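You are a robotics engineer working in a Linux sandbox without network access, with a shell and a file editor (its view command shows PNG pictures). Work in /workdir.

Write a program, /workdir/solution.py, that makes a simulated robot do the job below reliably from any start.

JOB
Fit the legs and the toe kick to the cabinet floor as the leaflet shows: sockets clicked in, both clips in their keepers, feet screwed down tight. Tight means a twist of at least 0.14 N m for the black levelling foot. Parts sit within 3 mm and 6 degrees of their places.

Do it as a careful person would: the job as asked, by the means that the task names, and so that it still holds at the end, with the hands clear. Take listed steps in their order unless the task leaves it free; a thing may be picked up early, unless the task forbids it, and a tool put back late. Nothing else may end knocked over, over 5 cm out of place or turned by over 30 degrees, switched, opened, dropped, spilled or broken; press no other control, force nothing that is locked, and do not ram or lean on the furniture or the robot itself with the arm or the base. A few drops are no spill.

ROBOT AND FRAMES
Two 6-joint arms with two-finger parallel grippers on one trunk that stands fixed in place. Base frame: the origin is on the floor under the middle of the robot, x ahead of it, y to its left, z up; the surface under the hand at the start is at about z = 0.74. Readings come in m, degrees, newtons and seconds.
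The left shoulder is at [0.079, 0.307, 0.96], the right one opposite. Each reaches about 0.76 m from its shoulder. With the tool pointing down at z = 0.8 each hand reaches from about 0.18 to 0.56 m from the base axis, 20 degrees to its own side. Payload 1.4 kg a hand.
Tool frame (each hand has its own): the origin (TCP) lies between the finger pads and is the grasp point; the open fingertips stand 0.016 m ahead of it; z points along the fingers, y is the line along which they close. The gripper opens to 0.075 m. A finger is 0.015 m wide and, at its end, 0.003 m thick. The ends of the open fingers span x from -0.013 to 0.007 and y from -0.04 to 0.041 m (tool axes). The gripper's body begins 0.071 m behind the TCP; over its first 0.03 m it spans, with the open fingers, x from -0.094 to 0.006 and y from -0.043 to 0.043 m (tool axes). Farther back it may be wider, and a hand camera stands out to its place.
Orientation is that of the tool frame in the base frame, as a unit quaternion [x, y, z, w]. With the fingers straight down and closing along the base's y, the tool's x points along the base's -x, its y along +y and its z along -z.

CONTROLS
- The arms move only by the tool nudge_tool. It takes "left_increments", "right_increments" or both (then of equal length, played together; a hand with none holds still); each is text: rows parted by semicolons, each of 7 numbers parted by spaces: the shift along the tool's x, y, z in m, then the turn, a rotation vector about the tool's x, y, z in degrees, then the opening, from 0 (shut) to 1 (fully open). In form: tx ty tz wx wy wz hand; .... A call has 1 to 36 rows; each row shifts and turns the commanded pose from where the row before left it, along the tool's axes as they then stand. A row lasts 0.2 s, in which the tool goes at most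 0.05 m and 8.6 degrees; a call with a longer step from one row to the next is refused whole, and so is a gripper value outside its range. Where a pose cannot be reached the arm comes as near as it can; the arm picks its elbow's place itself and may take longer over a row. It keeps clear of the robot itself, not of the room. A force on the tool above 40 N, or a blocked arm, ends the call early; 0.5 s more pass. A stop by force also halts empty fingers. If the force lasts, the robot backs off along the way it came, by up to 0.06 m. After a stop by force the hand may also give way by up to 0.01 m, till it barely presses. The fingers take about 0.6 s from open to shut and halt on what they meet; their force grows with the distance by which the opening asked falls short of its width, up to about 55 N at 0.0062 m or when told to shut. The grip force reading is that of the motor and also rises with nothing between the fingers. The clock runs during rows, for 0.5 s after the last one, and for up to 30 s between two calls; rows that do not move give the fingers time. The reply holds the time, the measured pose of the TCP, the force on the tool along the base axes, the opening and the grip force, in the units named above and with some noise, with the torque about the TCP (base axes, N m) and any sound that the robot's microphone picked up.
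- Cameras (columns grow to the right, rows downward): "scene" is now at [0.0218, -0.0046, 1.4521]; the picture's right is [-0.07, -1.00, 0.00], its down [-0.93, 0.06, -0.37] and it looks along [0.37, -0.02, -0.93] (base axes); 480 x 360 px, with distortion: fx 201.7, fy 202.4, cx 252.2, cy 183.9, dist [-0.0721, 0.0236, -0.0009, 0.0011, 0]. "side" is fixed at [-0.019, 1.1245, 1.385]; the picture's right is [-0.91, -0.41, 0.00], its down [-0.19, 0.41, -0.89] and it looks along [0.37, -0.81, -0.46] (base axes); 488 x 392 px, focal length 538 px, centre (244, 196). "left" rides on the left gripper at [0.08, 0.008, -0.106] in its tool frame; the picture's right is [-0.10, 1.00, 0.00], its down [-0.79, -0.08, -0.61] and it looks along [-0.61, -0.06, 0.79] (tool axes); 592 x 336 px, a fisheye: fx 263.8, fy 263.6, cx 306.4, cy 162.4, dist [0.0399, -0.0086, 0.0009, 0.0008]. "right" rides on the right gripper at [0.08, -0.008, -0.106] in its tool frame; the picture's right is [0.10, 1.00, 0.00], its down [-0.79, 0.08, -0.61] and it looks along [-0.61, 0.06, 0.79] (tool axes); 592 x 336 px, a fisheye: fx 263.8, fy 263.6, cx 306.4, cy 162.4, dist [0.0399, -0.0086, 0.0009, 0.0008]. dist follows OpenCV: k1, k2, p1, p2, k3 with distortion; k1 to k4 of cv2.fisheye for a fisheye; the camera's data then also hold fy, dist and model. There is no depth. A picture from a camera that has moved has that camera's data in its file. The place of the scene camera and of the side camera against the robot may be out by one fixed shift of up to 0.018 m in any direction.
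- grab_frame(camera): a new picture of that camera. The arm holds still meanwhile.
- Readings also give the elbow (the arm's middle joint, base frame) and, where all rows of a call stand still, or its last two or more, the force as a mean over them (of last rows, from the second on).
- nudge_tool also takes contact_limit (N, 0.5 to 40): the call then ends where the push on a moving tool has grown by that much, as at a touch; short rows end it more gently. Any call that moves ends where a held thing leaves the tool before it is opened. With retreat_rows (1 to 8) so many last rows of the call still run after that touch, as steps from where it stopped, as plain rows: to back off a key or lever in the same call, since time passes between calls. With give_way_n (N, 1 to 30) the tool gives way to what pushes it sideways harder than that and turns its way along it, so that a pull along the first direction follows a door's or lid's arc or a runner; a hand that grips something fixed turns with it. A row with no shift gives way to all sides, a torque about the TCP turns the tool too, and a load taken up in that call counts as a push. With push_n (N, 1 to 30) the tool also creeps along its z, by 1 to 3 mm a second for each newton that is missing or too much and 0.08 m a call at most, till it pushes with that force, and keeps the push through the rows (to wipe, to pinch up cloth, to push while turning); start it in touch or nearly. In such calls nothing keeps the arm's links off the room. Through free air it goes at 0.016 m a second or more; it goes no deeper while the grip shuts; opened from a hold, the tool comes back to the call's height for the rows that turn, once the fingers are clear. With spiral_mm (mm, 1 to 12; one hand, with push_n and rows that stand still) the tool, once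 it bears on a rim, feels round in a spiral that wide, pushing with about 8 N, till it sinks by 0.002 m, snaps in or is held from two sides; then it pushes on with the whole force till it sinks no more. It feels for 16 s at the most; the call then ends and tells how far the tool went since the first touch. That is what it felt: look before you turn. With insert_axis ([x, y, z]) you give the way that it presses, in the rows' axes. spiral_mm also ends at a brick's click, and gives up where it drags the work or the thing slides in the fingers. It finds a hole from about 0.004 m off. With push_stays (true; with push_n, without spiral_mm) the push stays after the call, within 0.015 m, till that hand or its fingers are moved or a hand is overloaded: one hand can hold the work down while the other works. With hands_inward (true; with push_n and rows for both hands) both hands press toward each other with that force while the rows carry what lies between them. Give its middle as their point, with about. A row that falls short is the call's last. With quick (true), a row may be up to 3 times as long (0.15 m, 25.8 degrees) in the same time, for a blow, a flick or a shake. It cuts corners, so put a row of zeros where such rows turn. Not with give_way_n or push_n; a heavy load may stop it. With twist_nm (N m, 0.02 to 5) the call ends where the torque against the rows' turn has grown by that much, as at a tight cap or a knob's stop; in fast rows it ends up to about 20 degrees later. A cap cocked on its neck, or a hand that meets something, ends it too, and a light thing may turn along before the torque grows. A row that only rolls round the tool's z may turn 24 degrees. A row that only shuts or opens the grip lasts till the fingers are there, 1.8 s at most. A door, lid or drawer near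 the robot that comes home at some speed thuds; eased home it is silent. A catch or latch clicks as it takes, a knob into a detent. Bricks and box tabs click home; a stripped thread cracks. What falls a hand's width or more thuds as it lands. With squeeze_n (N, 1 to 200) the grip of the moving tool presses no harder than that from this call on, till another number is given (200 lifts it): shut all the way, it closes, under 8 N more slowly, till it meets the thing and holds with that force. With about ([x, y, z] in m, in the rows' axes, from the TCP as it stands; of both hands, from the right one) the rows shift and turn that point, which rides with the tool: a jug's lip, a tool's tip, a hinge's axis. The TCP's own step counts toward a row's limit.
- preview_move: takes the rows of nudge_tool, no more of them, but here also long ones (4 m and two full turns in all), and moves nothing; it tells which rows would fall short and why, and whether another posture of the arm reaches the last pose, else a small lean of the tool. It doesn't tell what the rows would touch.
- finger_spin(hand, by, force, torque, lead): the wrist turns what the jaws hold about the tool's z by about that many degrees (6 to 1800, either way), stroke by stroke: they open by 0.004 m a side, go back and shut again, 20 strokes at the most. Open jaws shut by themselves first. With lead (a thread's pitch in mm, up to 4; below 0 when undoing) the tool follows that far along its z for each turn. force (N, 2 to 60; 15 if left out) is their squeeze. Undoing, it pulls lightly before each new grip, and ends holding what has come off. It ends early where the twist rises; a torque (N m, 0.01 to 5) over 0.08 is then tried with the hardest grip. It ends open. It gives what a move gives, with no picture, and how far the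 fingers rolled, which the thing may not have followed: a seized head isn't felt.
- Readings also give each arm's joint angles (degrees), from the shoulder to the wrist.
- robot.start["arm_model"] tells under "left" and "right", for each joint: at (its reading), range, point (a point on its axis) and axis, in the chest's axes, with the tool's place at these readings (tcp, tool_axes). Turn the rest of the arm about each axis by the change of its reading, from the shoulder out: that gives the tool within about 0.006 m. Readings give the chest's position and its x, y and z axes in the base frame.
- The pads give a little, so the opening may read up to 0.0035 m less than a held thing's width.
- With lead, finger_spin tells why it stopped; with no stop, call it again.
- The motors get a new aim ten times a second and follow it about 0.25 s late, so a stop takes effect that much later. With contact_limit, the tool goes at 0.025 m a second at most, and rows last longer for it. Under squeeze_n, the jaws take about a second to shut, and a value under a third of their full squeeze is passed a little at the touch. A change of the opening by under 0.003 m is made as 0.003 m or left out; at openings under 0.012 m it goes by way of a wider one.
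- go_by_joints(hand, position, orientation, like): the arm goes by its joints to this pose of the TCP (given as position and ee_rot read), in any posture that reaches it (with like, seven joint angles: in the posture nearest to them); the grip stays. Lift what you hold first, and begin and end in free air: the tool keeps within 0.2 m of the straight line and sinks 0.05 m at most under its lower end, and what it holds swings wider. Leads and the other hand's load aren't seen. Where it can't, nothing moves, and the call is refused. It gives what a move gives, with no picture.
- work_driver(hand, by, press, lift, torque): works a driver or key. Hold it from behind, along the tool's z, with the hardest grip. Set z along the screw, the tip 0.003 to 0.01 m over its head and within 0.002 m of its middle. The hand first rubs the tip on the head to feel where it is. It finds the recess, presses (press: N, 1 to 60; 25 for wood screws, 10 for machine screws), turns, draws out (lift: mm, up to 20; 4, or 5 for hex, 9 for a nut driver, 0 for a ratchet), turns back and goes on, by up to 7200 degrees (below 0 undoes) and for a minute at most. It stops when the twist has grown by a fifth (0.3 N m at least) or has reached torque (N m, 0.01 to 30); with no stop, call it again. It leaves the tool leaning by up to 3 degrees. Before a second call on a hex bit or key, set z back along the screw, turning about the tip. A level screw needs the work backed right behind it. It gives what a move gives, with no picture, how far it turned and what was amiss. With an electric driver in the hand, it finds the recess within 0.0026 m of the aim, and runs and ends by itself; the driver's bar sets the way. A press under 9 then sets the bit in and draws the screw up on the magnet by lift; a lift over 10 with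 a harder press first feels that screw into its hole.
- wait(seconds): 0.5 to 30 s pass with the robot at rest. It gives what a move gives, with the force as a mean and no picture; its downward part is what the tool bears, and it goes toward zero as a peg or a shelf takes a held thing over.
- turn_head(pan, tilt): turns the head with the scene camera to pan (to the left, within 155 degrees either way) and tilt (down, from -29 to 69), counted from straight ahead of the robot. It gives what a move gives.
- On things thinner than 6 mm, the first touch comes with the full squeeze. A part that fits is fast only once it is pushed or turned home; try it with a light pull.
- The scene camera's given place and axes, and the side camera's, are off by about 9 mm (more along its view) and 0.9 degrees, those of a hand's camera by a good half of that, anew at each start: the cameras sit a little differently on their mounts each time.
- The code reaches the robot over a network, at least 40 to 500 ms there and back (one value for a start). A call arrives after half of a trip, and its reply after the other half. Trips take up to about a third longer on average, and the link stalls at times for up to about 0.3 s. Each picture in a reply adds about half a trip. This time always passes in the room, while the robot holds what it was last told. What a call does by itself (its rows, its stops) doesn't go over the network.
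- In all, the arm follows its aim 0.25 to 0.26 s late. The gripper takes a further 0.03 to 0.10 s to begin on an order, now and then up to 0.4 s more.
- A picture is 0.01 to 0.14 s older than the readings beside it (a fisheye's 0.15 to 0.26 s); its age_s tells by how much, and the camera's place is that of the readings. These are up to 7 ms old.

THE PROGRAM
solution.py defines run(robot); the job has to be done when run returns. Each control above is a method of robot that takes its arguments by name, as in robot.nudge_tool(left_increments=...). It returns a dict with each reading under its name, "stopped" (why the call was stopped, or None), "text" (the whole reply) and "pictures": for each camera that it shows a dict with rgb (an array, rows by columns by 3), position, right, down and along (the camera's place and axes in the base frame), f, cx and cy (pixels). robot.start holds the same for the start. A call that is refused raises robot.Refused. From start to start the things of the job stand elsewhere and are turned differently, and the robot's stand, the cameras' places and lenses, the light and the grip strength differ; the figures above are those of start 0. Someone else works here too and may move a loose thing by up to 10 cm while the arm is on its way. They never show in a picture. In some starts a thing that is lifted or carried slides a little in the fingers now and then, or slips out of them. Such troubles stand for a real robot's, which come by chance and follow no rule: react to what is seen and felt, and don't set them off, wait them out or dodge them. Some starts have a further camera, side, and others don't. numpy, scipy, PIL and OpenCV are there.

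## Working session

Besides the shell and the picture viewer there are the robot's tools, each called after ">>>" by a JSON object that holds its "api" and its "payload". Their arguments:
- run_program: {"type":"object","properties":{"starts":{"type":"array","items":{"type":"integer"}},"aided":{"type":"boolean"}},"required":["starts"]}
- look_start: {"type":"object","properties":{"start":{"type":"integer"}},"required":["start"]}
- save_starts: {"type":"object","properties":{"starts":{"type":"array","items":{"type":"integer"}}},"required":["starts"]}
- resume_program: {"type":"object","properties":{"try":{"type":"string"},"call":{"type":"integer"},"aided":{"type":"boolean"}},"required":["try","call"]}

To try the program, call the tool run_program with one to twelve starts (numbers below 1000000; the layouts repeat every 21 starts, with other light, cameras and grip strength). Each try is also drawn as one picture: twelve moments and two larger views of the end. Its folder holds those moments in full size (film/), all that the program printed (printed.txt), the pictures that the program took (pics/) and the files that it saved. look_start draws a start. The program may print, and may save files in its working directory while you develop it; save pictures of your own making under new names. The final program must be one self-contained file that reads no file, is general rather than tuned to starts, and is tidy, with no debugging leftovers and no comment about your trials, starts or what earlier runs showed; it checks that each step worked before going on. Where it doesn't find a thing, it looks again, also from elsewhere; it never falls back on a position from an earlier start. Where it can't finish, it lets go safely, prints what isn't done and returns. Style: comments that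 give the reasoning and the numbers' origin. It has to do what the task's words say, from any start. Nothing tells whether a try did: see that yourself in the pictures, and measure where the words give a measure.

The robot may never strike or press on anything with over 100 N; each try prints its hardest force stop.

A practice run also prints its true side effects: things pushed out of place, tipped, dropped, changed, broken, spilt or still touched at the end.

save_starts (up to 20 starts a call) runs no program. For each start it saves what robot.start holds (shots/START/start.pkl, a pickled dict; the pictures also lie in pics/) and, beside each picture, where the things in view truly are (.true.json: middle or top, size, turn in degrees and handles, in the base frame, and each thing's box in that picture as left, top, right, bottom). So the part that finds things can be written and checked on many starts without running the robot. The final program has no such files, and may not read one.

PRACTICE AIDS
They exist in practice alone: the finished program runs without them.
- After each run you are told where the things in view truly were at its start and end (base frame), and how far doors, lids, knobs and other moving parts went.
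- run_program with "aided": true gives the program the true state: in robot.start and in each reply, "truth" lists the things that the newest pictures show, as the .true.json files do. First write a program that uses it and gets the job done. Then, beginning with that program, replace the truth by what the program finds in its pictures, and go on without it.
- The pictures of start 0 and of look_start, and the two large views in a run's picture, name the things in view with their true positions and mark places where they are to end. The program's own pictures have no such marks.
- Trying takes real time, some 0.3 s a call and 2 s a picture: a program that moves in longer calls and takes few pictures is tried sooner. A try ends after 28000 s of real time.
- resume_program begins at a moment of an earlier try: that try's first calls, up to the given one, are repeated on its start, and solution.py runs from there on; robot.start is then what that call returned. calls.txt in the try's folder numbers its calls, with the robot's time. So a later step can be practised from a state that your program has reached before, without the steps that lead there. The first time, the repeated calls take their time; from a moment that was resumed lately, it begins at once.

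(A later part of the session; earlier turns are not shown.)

>>> {"api": "run_program", "payload": {"starts": [42,47,55,56,63,77], "aided": true}}

```text
start 42: the program ran to its end; ended at 170 s after 63 calls; force stops 0; side effects: none; picture: runs/041_start42/film.png
truly, at the start (base frame, m): cabinet floor panel middle [0.513, -0.071, 0.749], turned -95.0 degrees; grey cabinet leg middle [0.465, 0.269, 0.779], turned -39.0 degrees; grey cabinet leg middle [0.299, 0.234, 0.779], turned -51.0 degrees; grey cabinet leg middle [0.421, -0.478, 0.779], turned -125.0 degrees; grey cabinet leg middle [0.5, -0.436, 0.779], turned -87.0 degrees; blue toe kick clip middle [0.622, 0.221, 0.75], turned 58.0 degrees; blue toe kick clip middle [0.68, -0.411, 0.75], turned 116.0 degrees; brown toe kick board middle [0.307, -0.008, 0.782], turned -93.0 degrees; black leg socket middle [0.352, -0.387, 0.756], turned -14.0 degrees; black levelling foot middle [0.396, 0.426, 0.755], turned -164.0 degrees; black leg socket middle [0.48, -0.335, 0.759], turned -90.0 degrees; black levelling foot middle [0.53, 0.19, 0.755], turned 26.0 degrees; black leg socket middle [0.52, -0.519, 0.756], turned -37.0 degrees; black levelling foot middle [0.507, 0.416, 0.755], turned 15.0 degrees; black leg socket middle [0.785, -0.345, 0.756], turned 161.0 degrees; black levelling foot middle [0.698, 0.061, 0.755], turned 177.0 degrees
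truly, at the end (base frame, m): cabinet floor panel middle [0.513, -0.071, 0.749], turned -95.0 degrees; grey cabinet leg middle [0.465, 0.269, 0.779], turned -39.0 degrees; grey cabinet leg middle [0.299, 0.234, 0.779], turned -51.0 degrees; grey cabinet leg middle [0.421, -0.478, 0.779], turned -125.0 degrees; grey cabinet leg middle [0.5, -0.436, 0.779], turned -87.0 degrees; blue toe kick clip middle [0.622, 0.221, 0.75], turned 58.0 degrees; blue toe kick clip middle [0.68, -0.411, 0.75], turned 116.0 degrees; brown toe kick board middle [0.307, -0.008, 0.782], turned -93.0 degrees; black leg socket middle [0.352, -0.387, 0.756], turned -14.0 degrees; black levelling foot middle [0.396, 0.426, 0.755], turned -164.0 degrees; black leg socket middle [0.48, -0.335, 0.759], turned -90.0 degrees; black levelling foot middle [0.53, 0.19, 0.755], turned 26.0 degrees; black leg socket middle [0.52, -0.519, 0.756], turned -37.0 degrees; black levelling foot middle [0.507, 0.416, 0.755], turned 15.0 degrees; black leg socket middle [0.708, -0.341, 0.756], turned 161.0 degrees; black levelling foot middle [0.698, 0.061, 0.755], turned 177.0 degrees

start 47: the program ran to its end; ended at 296 s after 121 calls; force stops 0; side effects: none; picture: runs/041_start47/film.png
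truly, at the start (base frame, m): cabinet floor panel middle [0.514, 0.037, 0.749], turned -91.0 degrees; grey cabinet leg middle [0.317, 0.207, 0.779], turned 151.0 degrees; grey cabinet leg middle [0.517, 0.341, 0.779], turned -138.0 degrees; grey cabinet leg middle [0.666, -0.434, 0.779], turned -156.0 degrees; grey cabinet leg middle [0.348, -0.379, 0.779], turned -131.0 degrees; blue toe kick clip middle [0.628, 0.34, 0.75], turned 174.0 degrees; blue toe kick clip middle [0.439, -0.329, 0.75], turned -101.0 degrees; brown toe kick board middle [0.308, -0.136, 0.782], turned 96.0 degrees; black leg socket middle [0.689, -0.145, 0.756], turned 125.0 degrees; black levelling foot middle [0.338, 0.321, 0.755], turned 39.0 degrees; black leg socket middle [0.712, -0.312, 0.756], turned -3.0 degrees; black levelling foot middle [0.619, 0.535, 0.755], turned 108.0 degrees; black leg socket middle [0.56, -0.235, 0.759], turned -90.0 degrees; black levelling foot middle [0.565, 0.462, 0.757], turned -22.0 degrees; black leg socket middle [0.793, -0.238, 0.756], turned 17.0 degrees; black levelling foot middle [0.42, 0.323, 0.755], turned -64.0 degrees
truly, at the end (base frame, m): cabinet floor panel middle [0.514, 0.037, 0.749], turned -91.0 degrees; grey cabinet leg middle [0.317, 0.207, 0.779], turned 151.0 degrees; grey cabinet leg middle [0.517, 0.341, 0.779], turned -138.0 degrees; grey cabinet leg middle [0.666, -0.434, 0.779], turned -156.0 degrees; grey cabinet leg middle [0.348, -0.379, 0.779], turned -131.0 degrees; blue toe kick clip middle [0.628, 0.34, 0.75], turned 174.0 degrees; blue toe kick clip middle [0.439, -0.329, 0.75], turned -101.0 degrees; brown toe kick board middle [0.308, -0.136, 0.782], turned 96.0 degrees; black leg socket middle [0.689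, -0.145, 0.756], turned 125.0 degrees; black levelling foot middle [0.338, 0.321, 0.755], turned 39.0 degrees; black leg socket middle [0.712, -0.312, 0.756], turned -3.0 degrees; black levelling foot middle [0.619, 0.535, 0.755], turned 108.0 degrees; black leg socket middle [0.56, -0.235, 0.759], turned -90.0 degrees; black levelling foot middle [0.565, 0.462, 0.757], turned -22.0 degrees; black leg socket middle [0.834, -0.251, 0.756], turned 18.0 degrees; black levelling foot middle [0.42, 0.323, 0.755], turned -64.0 degrees
Setback: the fingers closed to 0.005 m on the socket.
Setback: the fingers closed to 0.005 m on the socket.
Setback: the fingers closed to 0.000 m on the socket.
Setback: the fingers closed to 0.000 m on the socket.
Setback: there is no way to put the socket aside.

start 55: the program ran to its end; ended at 123 s after 47 calls; force stops 0; side effects: none; picture: runs/041_start55/film.png
truly, at the start (base frame, m): cabinet floor panel middle [0.519, 0.038, 0.749], turned -92.0 degrees; grey cabinet leg middle [0.701, 0.109, 0.779], turned -44.0 degrees; grey cabinet leg middle [0.455, 0.277, 0.779], turned 101.0 degrees; grey cabinet leg middle [0.302, -0.113, 0.779], turned 120.0 degrees; grey cabinet leg middle [0.478, -0.425, 0.779], turned -69.0 degrees; blue toe kick clip middle [0.532, 0.324, 0.75], turned -22.0 degrees; blue toe kick clip middle [0.569, -0.458, 0.75], turned -22.0 degrees; brown toe kick board middle [0.308, 0.133, 0.782], turned -94.0 degrees; black leg socket middle [0.382, -0.353, 0.756], turned -138.0 degrees; black levelling foot middle [0.407, 0.514, 0.755], turned -73.0 degrees; black leg socket middle [0.502, -0.345, 0.756], turned -33.0 degrees; black levelling foot middle [0.514, 0.49, 0.755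], turned 76.0 degrees; black leg socket middle [0.694, -0.119, 0.756], turned -67.0 degrees; black levelling foot middle [0.378, 0.281, 0.755], turned 176.0 degrees; black leg socket middle [0.763, -0.252, 0.756], turned -4.0 degrees; black levelling foot middle [0.679, 0.341, 0.755], turned -70.0 degrees
truly, at the end (base frame, m): cabinet floor panel middle [0.519, 0.038, 0.749], turned -92.0 degrees; grey cabinet leg middle [0.701, 0.109, 0.779], turned -44.0 degrees; grey cabinet leg middle [0.455, 0.277, 0.779], turned 101.0 degrees; grey cabinet leg middle [0.302, -0.113, 0.779], turned 120.0 degrees; grey cabinet leg middle [0.478, -0.425, 0.779], turned -69.0 degrees; blue toe kick clip middle [0.532, 0.324, 0.75], turned -22.0 degrees; blue toe kick clip middle [0.569, -0.458, 0.75], turned -22.0 degrees; brown toe kick board middle [0.308, 0.133, 0.782], turned -94.0 degrees; black leg socket middle [0.382, -0.353, 0.756], turned -138.0 degrees; black levelling foot middle [0.407, 0.514, 0.755], turned -73.0 degrees; black leg socket middle [0.502, -0.345, 0.756], turned -33.0 degrees; black levelling foot middle [0.514, 0.49, 0.755], turned 76.0 degrees; black leg socket middle [0.694, -0.119, 0.756], turned -67.0 degrees; black levelling foot middle [0.378, 0.281, 0.755], turned 176.0 degrees; black leg socket middle [0.763, -0.252, 0.756], turned -4.0 degrees; black levelling foot middle [0.679, 0.341, 0.755], turned -70.0 degrees

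start 56: the program ran to its end; ended at 293 s after 121 calls; force stops 0; side effects: none; picture: runs/041_start56/film.png
truly, at the start (base frame, m): cabinet floor panel middle [0.525, 0.102, 0.749], turned 85.0 degrees; grey cabinet leg middle [0.599, 0.424, 0.779], turned -3.0 degrees; grey cabinet leg middle [0.626, 0.346, 0.779], turned -67.0 degrees; grey cabinet leg middle [0.312, -0.148, 0.779], turned 110.0 degrees; grey cabinet leg middle [0.491, -0.349, 0.779], turned 51.0 degrees; blue toe kick clip middle [0.804, 0.373, 0.75], turned 98.0 degrees; blue toe kick clip middle [0.698, -0.261, 0.75], turned 129.0 degrees; brown toe kick board middle [0.319, 0.113, 0.782], turned -84.0 degrees; black leg socket middle [0.406, -0.33, 0.756], turned -36.0 degrees; black levelling foot middle [0.386, 0.352, 0.755], turned 163.0 degrees; black leg socket middle [0.781, -0.167, 0.756], turned -1.0 degrees; black levelling foot middle [0.557, 0.572, 0.755], turned 68.0 degrees; black leg socket middle [0.557, -0.393, 0.756], turned 94.0 degrees; black levelling foot middle [0.532, 0.367, 0.755], turned -141.0 degrees; black leg socket middle [0.596, -0.258, 0.758], turned 94.0 degrees; black levelling foot middle [0.406, 0.578, 0.755], turned 65.0 degrees
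truly, at the end (base frame, m): cabinet floor panel middle [0.525, 0.102, 0.749], turned 85.0 degrees; grey cabinet leg middle [0.582, 0.425, 0.779], turned 12.0 degrees; grey cabinet leg middle [0.626, 0.346, 0.779], turned -67.0 degrees; grey cabinet leg middle [0.312, -0.148, 0.779], turned 110.0 degrees; grey cabinet leg middle [0.491, -0.349, 0.779], turned 51.0 degrees; blue toe kick clip middle [0.645, 0.54, 0.758], turned -106.0 degrees; blue toe kick clip middle [0.698, -0.261, 0.75], turned 129.0 degrees; brown toe kick board middle [0.319, 0.113, 0.782], turned -84.0 degrees; black leg socket middle [0.406, -0.33, 0.756], turned -36.0 degrees; black levelling foot middle [0.386, 0.352, 0.755], turned 163.0 degrees; black leg socket middle [0.727, -0.176, 0.756], turned -5.0 degrees; black levelling foot middle [0.557, 0.572, 0.755], turned 68.0 degrees; black leg socket middle [0.557, -0.393, 0.756], turned 94.0 degrees; black levelling foot middle [0.532, 0.367, 0.755], turned -141.0 degrees; black leg socket middle [0.596, -0.258, 0.758], turned 94.0 degrees; black levelling foot middle [0.406, 0.578, 0.755], turned 65.0 degrees
Setback: a clip is no longer where it was.

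start 63: the program ran to its end; ended at 168 s after 60 calls; force stops 0; side effects: none; picture: runs/041_start63/film.png
truly, at the start (base frame, m): cabinet floor panel middle [0.513, -0.071, 0.749], turned -95.0 degrees; grey cabinet leg middle [0.465, 0.269, 0.779], turned -39.0 degrees; grey cabinet leg middle [0.299, 0.234, 0.779], turned -51.0 degrees; grey cabinet leg middle [0.421, -0.478, 0.779], turned -125.0 degrees; grey cabinet leg middle [0.5, -0.436, 0.779], turned -87.0 degrees; blue toe kick clip middle [0.622, 0.221, 0.75], turned 58.0 degrees; blue toe kick clip middle [0.68, -0.411, 0.75], turned 116.0 degrees; brown toe kick board middle [0.307, -0.008, 0.782], turned -93.0 degrees; black leg socket middle [0.352, -0.387, 0.756], turned -14.0 degrees; black levelling foot middle [0.396, 0.426, 0.755], turned -164.0 degrees; black leg socket middle [0.48, -0.335, 0.759], turned -90.0 degrees; black levelling foot middle [0.53, 0.19, 0.755], turned 26.0 degrees; black leg socket middle [0.52, -0.519, 0.756], turned -37.0 degrees; black levelling foot middle [0.507, 0.416, 0.755], turned 15.0 degrees; black leg socket middle [0.785, -0.345, 0.756], turned 161.0 degrees; black levelling foot middle [0.698, 0.061, 0.755], turned 177.0 degrees
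truly, at the end (base frame, m): cabinet floor panel middle [0.513, -0.071, 0.749], turned -95.0 degrees; grey cabinet leg middle [0.465, 0.269, 0.779], turned -39.0 degrees; grey cabinet leg middle [0.299, 0.234, 0.779], turned -51.0 degrees; grey cabinet leg middle [0.421, -0.478, 0.779], turned -125.0 degrees; grey cabinet leg middle [0.5, -0.436, 0.779], turned -87.0 degrees; blue toe kick clip middle [0.622, 0.221, 0.75], turned 58.0 degrees; blue toe kick clip middle [0.68, -0.411, 0.75], turned 116.0 degrees; brown toe kick board middle [0.307, -0.008, 0.782], turned -93.0 degrees; black leg socket middle [0.352, -0.387, 0.756], turned -14.0 degrees; black levelling foot middle [0.396, 0.426, 0.755], turned -164.0 degrees; black leg socket middle [0.48, -0.335, 0.759], turned -90.0 degrees; black levelling foot middle [0.53, 0.19, 0.755], turned 26.0 degrees; black leg socket middle [0.52, -0.519, 0.756], turned -37.0 degrees; black levelling foot middle [0.507, 0.416, 0.755], turned 15.0 degrees; black leg socket middle [0.695, -0.287, 0.756], turned 179.0 degrees; black levelling foot middle [0.698, 0.061, 0.755], turned 177.0 degrees

start 77: the program ran to its end; ended at 193 s after 71 calls; force stops 0; side effects: none; picture: runs/041_start77/film.png
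truly, at the start (base frame, m): cabinet floor panel middle [0.525, 0.102, 0.749], turned 85.0 degrees; grey cabinet leg middle [0.599, 0.424, 0.779], turned -3.0 degrees; grey cabinet leg middle [0.626, 0.346, 0.779], turned -67.0 degrees; grey cabinet leg middle [0.312, -0.148, 0.779], turned 110.0 degrees; grey cabinet leg middle [0.49, -0.349, 0.779], turned 51.0 degrees; blue toe kick clip middle [0.804, 0.373, 0.75], turned 98.0 degrees; blue toe kick clip middle [0.697, -0.261, 0.75], turned 129.0 degrees; brown toe kick board middle [0.319, 0.113, 0.782], turned -84.0 degrees; black leg socket middle [0.406, -0.33, 0.756], turned -36.0 degrees; black levelling foot middle [0.387, 0.352, 0.755], turned 163.0 degrees; black leg socket middle [0.781, -0.167, 0.756], turned -1.0 degrees; black levelling foot middle [0.557, 0.572, 0.755], turned 68.0 degrees; black leg socket middle [0.556, -0.393, 0.756], turned 94.0 degrees; black levelling foot middle [0.532, 0.367, 0.755], turned -141.0 degrees; black leg socket middle [0.595, -0.258, 0.758], turned 94.0 degrees; black levelling foot middle [0.406, 0.578, 0.755], turned 65.0 degrees
truly, at the end (base frame, m): cabinet floor panel middle [0.525, 0.102, 0.749], turned 85.0 degrees; grey cabinet leg middle [0.599, 0.424, 0.779], turned -3.0 degrees; grey cabinet leg middle [0.626, 0.346, 0.779], turned -67.0 degrees; grey cabinet leg middle [0.312, -0.148, 0.779], turned 110.0 degrees; grey cabinet leg middle [0.49, -0.349, 0.779], turned 51.0 degrees; blue toe kick clip middle [0.804, 0.373, 0.75], turned 98.0 degrees; blue toe kick clip middle [0.697, -0.261, 0.75], turned 129.0 degrees; brown toe kick board middle [0.319, 0.113, 0.782], turned -84.0 degrees; black leg socket middle [0.406, -0.33, 0.756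], turned -36.0 degrees; black levelling foot middle [0.387, 0.352, 0.755], turned 163.0 degrees; black leg socket middle [0.8, -0.2, 0.756], turned -68.0 degrees; black levelling foot middle [0.557, 0.572, 0.755], turned 68.0 degrees; black leg socket middle [0.556, -0.393, 0.756], turned 94.0 degrees; black levelling foot middle [0.532, 0.367, 0.755], turned -141.0 degrees; black leg socket middle [0.595, -0.258, 0.758], turned 94.0 degrees; black levelling foot middle [0.406, 0.578, 0.755], turned 65.0 degrees
Setback: the fingers closed to 0.000 m on the socket.
Setback: there is no way to put the socket aside.
Setback: there is no way to put the socket aside.
Setback: there is no way to put the socket aside.
Setback: there is no way to put the socket aside.
```

```bash
cd /workdir; for r in 47 77 56; do echo == $r; sed -n '/== survey/,$p' runs/041_start$r/log.txt | grep -vE "CHECK|== survey" | sed 's/  */ /g; s/\[ /[/g; s/ \]/]/g' | cut -c1-190 | head -48; done
```

```text
== 47
 82 == FAR [('socket', array([788., -235., 757.]), np.float64(inf))]
 86 plan DRAG socket [788 -235 757] right c29.8 w48 lean62 [7.3 88.9 26.2 6.6 -3. 26.7] [-79.7 -7.1 0.] 4.0s
 94 picture 13 right call 44
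 98 add socket [2 1 -1] y0 t0/0 d0.18
 99 add socket [1 1 0] y-0 t0/0 d0.19
 102 plan DRAG socket [794 -237 756] right c32.8 w47 lean62 [6.9 89.2 25.4 7. -2.9 26.8] [-79.7 -6.9 0.] 2.2s
 102 == draw_nearer call 44
 105 settle 3 [0.4 -0.2 -1.] [0.1 0.2 -0.1]
 105 settle 1 [0.7 0.1 0.7] [-0.1 -0.1 -0.1]
 107 !! TROUBLE the fingers closed to 0.005 m on the socket call 50 pic 13 attempt put_aside carry_out draw_nearer close_on
 112 picture 14 scene call 54
 112 learn panel_in q0.80 s0.80 n427 [-0.1 0.3 -0.5] [0. -0. -0.1] off panel err [-1.4 0.2 -0.3] 0.5
 116 picture 15 right call 57
 117 learn panel_in q0.89 s0.89 n412 [1. 0.1 -0.1] [-0.1 -0.1 0.] off [-0.3 0.2 0.2 -3.8 1.6 2.1] panel err [-1.4 0. -0.3] 0.5
 117 see True q0.74 s0.74 n107 c0.87 [1.5 3.4 0.8] [-0.6 -0.1 0.3] socket [-2 1 0] y1 t0/0 d0.39
 117 add socket [0 1 -1] y0 t0/0 d0.28
 118 == FAR [('socket', array([794., -237., 756.]), np.float64(inf))]
 119 plan DRAG socket [794 -237 756] right c34.6 w49 lean59 [5. 87.6 26.6 10.7 5.6 31.9] [-68.9 12.2 0.] 1.5s
 122 picture 16 right call 60
 122 learn panel_in q0.82 s0.81 n56 [1.2 3.4 -0.2] [0.2 0.2 0.1] off [-0.2 0.3 0.8 -4.4 1.4 2.1] panel err [-1.3 0.2 -0.5] 0.5
 122 see False q0.20 s0.19 n44 c0.63 [-0. -0. 0.] [0. 0. 0.] socket [-12 8 0] y-7 t0/31 d0.19
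 124 add socket [-2 -1 0] y2 t0/0 d0.20
 126 add socket [-1 2 -2] y0 t31/31 d0.21
 129 plan DRAG socket [805 -243 754] right c28.8 w23 lean68 [10.6 91.7 27.8 -3.5 -14.4 52.3] [-88.5 16.6 0.] 1.4s
 132 picture 17 right call 63
 132 see True q0.60 s0.59 n150 c0.86 [-0. 1.9 -1.4] [-0.4 -0.5 0.1] socket [-2 4 -2] y0 t31/31 d0.20
 134 plan DRAG socket [804 -241 754] right c28.6 w23 lean68 [10.9 91.1 29.1 -4. -14.4 52.3] [-78.7 14.5 0.] 1.4s
 134 == draw_nearer call 63
 137 settle 3 [-1.5 -1.3 -2.4] [-0. 0.3 -0.1]
 137 settle 1 [1.3 -0.2 0.8] [0.1 -0.1 0.]
 138 !! TROUBLE the fingers closed to 0.005 m on the socket call 69 pic 17 attempt put_aside carry_out draw_nearer close_on
 143 picture 18 scene call 73
 143 learn panel_in q0.80 s0.80 n426 [-0. 0.2 -0.4] [0. -0.1 -0.1] off panel err [-1.3 0.1 -0.6] 0.4
 147 picture 19 right call 76
 148 learn panel_in q0.89 s0.89 n412 [0.4 -0.3 -0.2] [-0.2 -0.1 -0.] off [-0.3 0.4 0.8 -4.7 1.4 2.1] panel err [-1.3 0.1 -0.6] 0.4
 148 see True q0.75 s0.75 n108 c0.86 [1.3 0.7 1.1] [-0.4 0. -1.2] socket [-3 0 1] y1 t0/0 d0.39
 149 add socket [0 1 -1] y-0 t0/0 d0.28
 149 == FAR [('socket', array([804., -241., 754.]), np.float64(inf))]
 150 plan DRAG socket [804 -241 754] right c30.3 w27 lean59 [4. 87.1 30.7 8. 13.1 66.6] [-68.8 12.7 0.] 1.4s
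 154 picture 20 right call 79
 154 see True q0.73 s0.71 n166 c0.86 [-0.7 -4.5 4.1] [0.3 1.8 1.7] socket [-1 -1 -1] y0 t31/31 d0.21
 155 add socket [1 0 -2] y0 t1/0 d0.12
 156 plan DRAG socket [806 -247 755] right c29.6 w26 lean59 [3.5 86.8 30.7 8.2 13.2 66.6] [-78.6 15.1 0.] 1.3s
 156 == draw_nearer call 79
 158 settle 1 [-0.3 -0.6 0.8] [0.7 0.3 -0.6]
 160 settle 2 [-0.4 -0.6 0.9] [0.1 -0. -0.2]
 160 !! TROUBLE the fingers closed to 0.000 m on the socket call 84 pic 20 attempt put_aside carry_out draw_nearer close_on
 166 picture 21 scene call 88
== 77
 94 == FAR [('socket', array([781., -167., 755.]), np.float64(inf)), ('clip', array([807., 365., 748.]), np.float64(inf))]
 97 plan DRAG socket [781 -167 755] right c32.7 w49 lean53 [10.3 84.9 27.3 15.8 -7. -39.2] [-68.8 -12.6 0.] 2.8s
 104 picture 16 right call 53
 104 see True q0.64 s0.63 n149 c0.89 [1.6 -2. 1.7] [-0.7 -0.5 -0.6] socket [2 -2 1] y-1 t0/0 d0.20
 105 add clip [3 -2 0] y0 t0/0 d0.18
 109 plan DRAG socket [783 -169 757] right c30.7 w50 lean53 [10.3 85. 27.5 15.6 -7.1 -39.2] [-63.3 -29.8 0.] 4.1s
 109 == draw_nearer call 53
 112 settle 3 [-0.6 -0.5 -2.] [0.1 0.4 -0.1]
 113 settle 1 [-0.3 -0.4 -0.3] [0.1 -0.2 0.]
 113 !! TROUBLE the fingers closed to 0.000 m on the socket call 59 pic 16 attempt put_aside carry_out draw_nearer close_on
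 118 picture 17 scene call 63
 118 learn panel_in q0.83 s0.82 n293 [0. -0.4 -0.8] [-0.1 0.2 -0.1] off panel err [1.4 -1.9 -0.6] 0.1
 123 picture 18 right call 66
 124 learn panel_in q0.88 s0.88 n171 [-0.5 -1.4 0.4] [-0.1 0. 0.1] off [0. 0.2 0.5 -1.2 0.8 4.1] panel err [1.4 -2. -0.6] 0.1
 124 add socket [2 0 -2] y-1 t31/31 d0.28
 125 == FAR [('clip', array([807., 365., 748.]), np.float64(inf)), ('socket', array([802., -200., 754.]), np.float64(inf))]
 126 !! TROUBLE there is no way to put the socket aside call 66 pic 18 attempt put_aside approach plan plan_aside cheapest
 130 picture 19 scene call 68
 130 learn panel_in q0.82 s0.82 n291 [0.1 -0.3 -0.6] [-0.1 0.1 -0.1] off panel err [1.5 -2. -0.7] 0.1
 131 == FAR [('clip', array([807., 365., 748.]), np.float64(inf)), ('socket', array([802., -200., 754.]), np.float64(inf))]
 133 !! TROUBLE there is no way to put the socket aside call 68 pic 19 attempt put_aside approach plan plan_aside cheapest
 134 picture 20 scene call 69
 134 learn panel_in q0.83 s0.83 n293 [0.1 -0.3 -0.6] [-0.1 0.1 -0.1] off panel err [1.5 -2. -0.7] 0.1
 134 == FAR [('clip', array([807., 365., 748.]), np.float64(inf)), ('socket', array([802., -200., 754.]), np.float64(inf))]
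 135 !! TROUBLE there is no way to put the socket aside call 69 pic 20 attempt put_aside approach plan plan_aside cheapest
 136 picture 21 scene call 70
 137 learn panel_in q0.82 s0.82 n291 [0.1 -0.3 -0.5] [-0.1 0.1 -0.1] off panel err [1.6 -2.1 -0.7] 0.1
 137 == FAR [('clip', array([807., 365., 748.]), np.float64(inf)), ('socket', array([802., -200., 754.]), np.float64(inf))]
 138 !! TROUBLE there is no way to put the socket aside call 70 pic 21 attempt put_aside approach plan plan_aside cheapest
 139 picture 22 scene call 71
 139 learn panel_in q0.83 s0.83 n293 [0.1 -0.3 -0.5] [-0.1 0.1 -0.] off panel err [1.6 -2.1 -0.8] 0.1
== 56
 85 == FAR [('socket', array([780., -166., 756.]), np.float64(inf)), ('clip', array([806., 364., 746.]), np.float64(inf))]
 87 plan DRAG socket [780 -166 756] right c31.5 w50 lean53 [10.4 85.4 27.1 16.2 -7.1 -39.3] [-59. -11. 0.] 2.0s
 94 picture 15 right call 50
 95 see True q0.60 s0.59 n124 c0.88 [0.2 -1.7 1.9] [-0.5 0.6 -0.7] socket [0 -1 2] y-1 t0/0 d0.21
 96 add clip [0 0 1] y0 t0/0 d0.18
 98 plan DRAG socket [781 -168 758] right c30.8 w42 lean56 [12.4 85.2 26.4 14. -9. -10.2] [-78.7 -14.5 0.] 1.9s
 101 picture 16 right call 53
 101 see True q0.58 s0.57 n115 c0.89 [0.6 3.1 -0.2] [-0.1 -0.3 0.5] socket [0 3 2] y-0 t0/0 d0.21
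 103 plan DRAG socket [781 -164 758] right c33.1 w31 lean56 [8.9 79.1 44.1 4.8 20.3 70.6] [-54.1 -26. 0.] 1.8s
 106 picture 17 right call 56
 106 see True q0.70 s0.69 n193 c0.88 [2.1 -0.8 2.1] [0.8 -1.3 0.2] socket [2 2 4] y-0 t1/0 d0.20
 110 plan DRAG socket [783 -165 760] right c31.3 w31 lean56 [8.7 79. 43.7 5.3 20.4 70.6] [-59. -11. 0.] 3.3s
 110 == draw_nearer call 56
 112 settle 2 [0.4 -0.7 0.1] [0.3 -0.1 -0.1]
 113 settle 2 [-0.3 0.3 -0.2] [-0. 0.2 0.1]
 116 >> work 63 F [-2.8 0.3 1.1] T [-0.01, 0.04, -0.03] w29.4
 120 picture 18 right call 68
 120 learn panel_in q0.89 s0.89 n299 [2.1 -1.9 0.7] [-0.3 0. -0.] off [-0.2 0.6 0.3 -1.5 1.1 4.5] panel err [0.5 1. -0.4] 0.1
 120 see True q0.76 s0.76 n117 c0.98 [2.7 0.6 -0.7] [0.1 -0.1 -0.6] clip [-2 1 0] y-0 t0/0 d0.21
 121 add socket [1 1 0] y-1 t0/0 d0.25
 122 == done draw_nearer [525.5 103. 757.6] [0. -0. 85.1] panel err [0.5 1. -0.4] 0.1
 122 == FAR [('clip', array([806., 364., 746.]), np.float64(inf))]
 124 plan DRAG clip [806 364 746] left c47.8 w0 lean53 [6.2 89.3 27.7 10.9 11. 99.7] [-40.1 57.4 0.] 1.8s
 130 picture 19 left call 72
 131 see False q0.32 s0.31 n61 c0.51 [0. 0. 0.] [0. 0. 0.] clip [2 -9 -4] y-46 t0/0 d0.29
 131 !! TROUBLE a clip is no longer where it was call 72 pic 19 attempt put_aside approach
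 135 picture 20 scene call 74
 135 learn panel_in q0.78 s0.78 n308 [0.2 -0.4 -0.5] [-0.1 0.1 -0.1] off panel err [0.6 1. -0.4] 0.1
 139 picture 21 left call 77
 139 learn panel_in q0.89 s0.89 n185 [1.2 -1.3 0.1] [-0.1 -0.1 0.] off [-0.2 0.2 0.2 -0.1 0.6 -0.8] panel err [0.6 0.9 -0.4] 0.1
 139 add clip [2 -5 -2] y-25 t1/0 d0.29
 140 == FAR [('clip', array([806., 368., 748.]), np.float64(inf))]
 142 plan DRAG clip [806 368 748] left c48.2 w0 lean53 [8.3 89.4 27.4 10.2 3.5 93.7] [-46.1 65.4 0.] 1.7s
 146 picture 22 left call 80
 146 see False q0.48 s0.47 n84 c0.87 [0. 0. 0.] [0. 0. 0.] clip [2 -5 -2] y-25 t0/0 d0.29
 147 add clip [1 3 0] y-0 t0/0 d0.21
 148 plan DRAG clip [805 376 750] left c47.9 w0 lean53 [8.5 88.7 28.5 10. 3.7 94.] [-46.8 64.9 0.] 1.6s
 148 == draw_nearer call 80
 151 settle 3 [-0.6 -0.7 -0.3] [-0. -0.1 -0.1]
 153 >> work 85 F [5.8 1.5 -1.4] T [-0.01, -0.01, 0.04] w0.0
 158 picture 23 left call 90
 158 learn panel_in q0.92 s0.92 n102 [0.3 -1.1 0.6] [-0.1 -0. -0.] off [-0.1 0.2 0.1 -0.2 0.7 -0.9] panel err [0.6 1. -0.4] 0.1
 159 add clip [-1 -1 0] y5 t91/90 d0.32
 159 == done draw_nearer [525.6 103. 757.6] [0. -0. 85.1] panel err [0.6 1. -0.4] 0.1
 160 == FAR [('clip', array([787., 433., 758.]), np.float64(inf))]
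 162 plan DRAG clip [787 433 758] left c29.2 w42 lean59 [6.8 85.2 32.2 3.6 2.5 -42.4] [-56.5 20.2 0.] 2.2s
 164 picture 24 left call 93
 166 see True q0.71 s0.70 n153 c0.84 [0.3 -0.4 -2.3] [-0.5 -1.1 0.6] clip [2 -1 -1] y1 t90/90 d0.21
```

```bash
cd /workdir; for r in 42 63; do echo == $r; sed -n '/== survey/,$p' runs/041_start$r/log.txt | grep -vE "CHECK|== survey" | sed 's/  */ /g; s/\[ /[/g; s/ \]/]/g' | cut -c1-190 | head -30; done; sed -n '/== survey/,$p' runs/041_start56/log.txt | grep -vE "CHECK|== survey" | sed 's/  */ /g; s/\[ /[/g; s/ \]/]/g' | cut -c1-190 | tail -n +49 | grep -vE "learn|settle"; grep survey runs/041_start55/log.txt | cut -c1-900; ls runs/041_start47 runs/041_start47/film | head -60 | tr '\n' ' '
```

```text
== 42
 93 == FAR [('socket', array([780., -344., 756.]), np.float64(inf))]
 98 plan DRAG socket [780 -344 756] right c33.6 w49 lean56 [0.7 86.3 27.4 15.7 -10.2 21.2] [-83.4 55.1 0.] 5.1s
 104 picture 15 right call 49
 106 add socket [8 2 0] y-1 t1/0 d0.22
 107 plan DRAG socket [793 -343 756] right c44.1 w0 lean59 [-3.5 88.9 30.8 7.1 13.5 96.6] [-89.8 5.3 0.] 1.7s
 111 picture 16 right call 52
 111 see True q0.70 s0.69 n201 c0.89 [1.9 0.7 -0.2] [-0.2 0.5 0.4] socket [6 2 0] y-0 t1/0 d0.20
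 115 plan DRAG socket [791 -343 756] right c43.0 w0 lean59 [-3.5 87.6 33.6 5.7 13.5 96.6] [-89.8 5.3 0.] 2.9s
 115 == draw_nearer call 52
 118 settle 3 [0.6 -0. -1.] [-0.1 0.2 0.]
 120 >> work 57 F [-1.2 0.7 2.9] T [0.01, -0.07, 0.01] w0.0
 123 picture 17 right call 62
 124 learn panel_in q0.90 s0.89 n136 [0.4 4. -1.8] [0.4 -0.2 -0.1] off [0.1 0.2 0.7 -4.7 0.6 1.4] panel err [-1.9 1.2 -0.2] 0.3
 124 see True q0.72 s0.72 n107 c0.99 [0.7 0.3 -0.] [0. 0.3 0.7] clip [0 3 -2] y1 t0/0 d0.23
 126 add socket [-2 3 -1] y2 t1/0 d0.25
 127 == done draw_nearer [511.1 -69.8 757.8] [-0. 0. -94.7] panel err [-1.9 1.2 -0.2] 0.3
== 63
 99 == FAR [('socket', array([784., -343., 755.]), np.float64(inf))]
 101 plan DRAG socket [784 -343 755] right c41.8 w0 lean56 [-3.4 86.3 33.9 9.4 13.1 97.3] [-100.1 66.1 0.] 2.1s
 107 picture 15 right call 49
 108 add clip [4 2 -2] y1 t1/0 d0.16
 109 add socket [4 3 -1] y0 t1/0 d0.21
 111 plan DRAG socket [789 -342 755] right c42.4 w0 lean59 [-3.4 87.4 34.2 5.1 13.6 96.7] [-100.3 65.9 0.] 1.6s
 111 == draw_nearer call 49
 114 settle 3 [-0.5 0.6 0.2] [-0.5 0. 0.2]
 116 >> work 54 F [-1.3 -0.7 2.2] T [-0.03, -0.06, 0.02] w0.0
 122 picture 16 right call 59
 122 learn panel_in q0.93 s0.91 n145 [0.5 5.8 0.7] [0.6 -0.1 0.] off [0.2 0.6 0.3 -4.1 0.3 1.3] panel err [-2.3 1.1 -0.1] 0.4
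 122 see True q0.76 s0.75 n118 c1.00 [2.7 3.4 -1.1] [0.5 -0.2 0.5] clip [-1 3 -3] y1 t1/0 d0.27
 123 add socket [0 2 -4] y-0 t31/31 d0.25
 124 == done draw_nearer [510.7 -69.9 757.9] [-0. 0. -94.6] panel err [-2.3 1.1 -0.1] 0.4
 168 plan DRAG clip [790 433 757] left c30.0 w41 lean59 [6.8 85.3 31.8 3.9 2.5 -42.4] [-56.5 20.2 0.] 1.8s
 168 == draw_nearer call 93
 175 >> work 100 F [-6.3 -1. 2.9] T [-0.01, 0.09, 0.03] w39.5
 178 picture 25 left call 105
 179 add clip [1 0 -2] y1 t90/90 d0.25
 179 == done draw_nearer [525.6 103. 757.6] [0. -0. 85.1] panel err [0.6 1. -0.4] 0.1
 180 == FAR [('clip', array([731., 453., 756.]), np.float64(inf))]
 182 plan DRAG clip [731 453 756] left c29.6 w46 lean47 [13.7 74.9 44.5 16.2 -18.1 -61.8] [-81.5 88. 0.] 2.5s
 185 picture 26 left call 108
 186 see True q0.84 s0.83 n184 c0.97 [-2.1 -1.5 1.2] [0.5 -0.5 0.] clip [1 2 0] y-0 t90/90 d0.20
 187 add leg [2 0 -2] y1 t0/0 d0.17
 189 plan DRAG clip [731 455 758] left c29.2 w46 lean47 [13.8 74.8 44.5 16.6 -18.3 -61.7] [-81.8 87.8 0.] 2.2s
 189 == draw_nearer call 108
 197 >> work 115 F [0.7 -1.2 0.9] T [-0.05, 0.08, 0.04] w43.9
 201 picture 27 left call 120
 202 add clip [1 -1 0] y1 t90/90 d0.24
 202 == done draw_nearer [525.6 103. 757.6] [0. -0. 85.1] panel err [0.6 1. -0.4] 0.1
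  96 == survey panel err [-2.7  0.1  0. ] 0.4 15 [] toe kick [-1  0  1] y-0 t0/0 d0.35; socket [-2  1  3] y-0 t0/0 d0.33; leg [-3  2  3] y2 t0/0 d0.34; clip [-4  2  3] y-1 t0/0 d0.40; socket [-2  1  3] y1 t0/0 d0.28; socket [-2  1  0] y0 t0/0 d0.28; socket [-4  1  0] y-0 t0/0 d0.30; leg [-2  1  1] y4 t0/0 d0.31; clip [-2 -1  2] y-1 t0/0 d0.37; leg [-4  1  0] y-0 t0/0 d0.40; foot [-3  0  9] y0 t0/0 d0.30; leg [-1  0  0] y1 t0/0 d0.33; foot [-2 -4  6] y0 t0/0 d0.38; foot [-4 -3  4] y0 t0/0 d0.40; foot [-7 -1  3] y0 t0/0 d0.30
runs/041_start47: calls.txt cp_104.gz cp_111.gz cp_114.gz cp_39.gz cp_44.gz cp_50.gz cp_57.gz cp_63.gz cp_69.gz cp_76.gz cp_79.gz cp_84.gz cp_91.gz cp_97.gz film film.png log.txt pics printed.txt solution.py survey.gz v001.gz v002.gz v003.gz v004.gz v005.gz v006.gz v007.gz v008.gz v009.gz v010.gz v011.gz v012.gz v013.gz v014.gz v015.gz v016.gz v017.gz v018.gz v019.gz v020.gz v021.gz v022.gz v023.gz v024.gz v025.gz v026.gz v027.gz v028.gz v029.gz  runs/041_start47/film: 00_0s.png 01_14s.png 02_39s.png 03_63s.png 04_82s.png 05_110s.png 
```

```bash
cd /workdir; grep -lE "slipped|left the tool" runs/*/log.txt | tr '\n' ' '; echo; grep -hE "slipped|left the tool|thud|slid" runs/03[0-9]*/log.txt | cut -c1-220 | head -30; for d in runs/031* runs/038* runs/039*; do echo -n "$(basename $d):$(grep -c grasped $d/log.txt) "; done
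```

```text
runs/029_start8/log.txt runs/039_start37/log.txt 
 190   call 108 nudge_tool {} stopped in row 3 (right hand): the held thing left the tool; the commanded pose is now the measured one
 190 !! TROUBLE the socket slipped out of the fingers call 108 pic 22 attempt step fit_socket bring carry_out grasp follow send
031_start0:7 031_start1:2 031_start10:22 031_start11:3 031_start12:0 031_start2:2 031_start3:10 031_start4:8 031_start5:4 031_start6:14 031_start7:18 031_start9:14 038_start13:0 038_start14:0 038_start15:0 038_start16:0 038_start17:0 038_start18:0 038_start19:0 038_start20:0 039_start21:4 039_start26:6 039_start35:5 039_start36:22 039_start37:28 039_start39:22 039_start40:9 039_start41:17 
```

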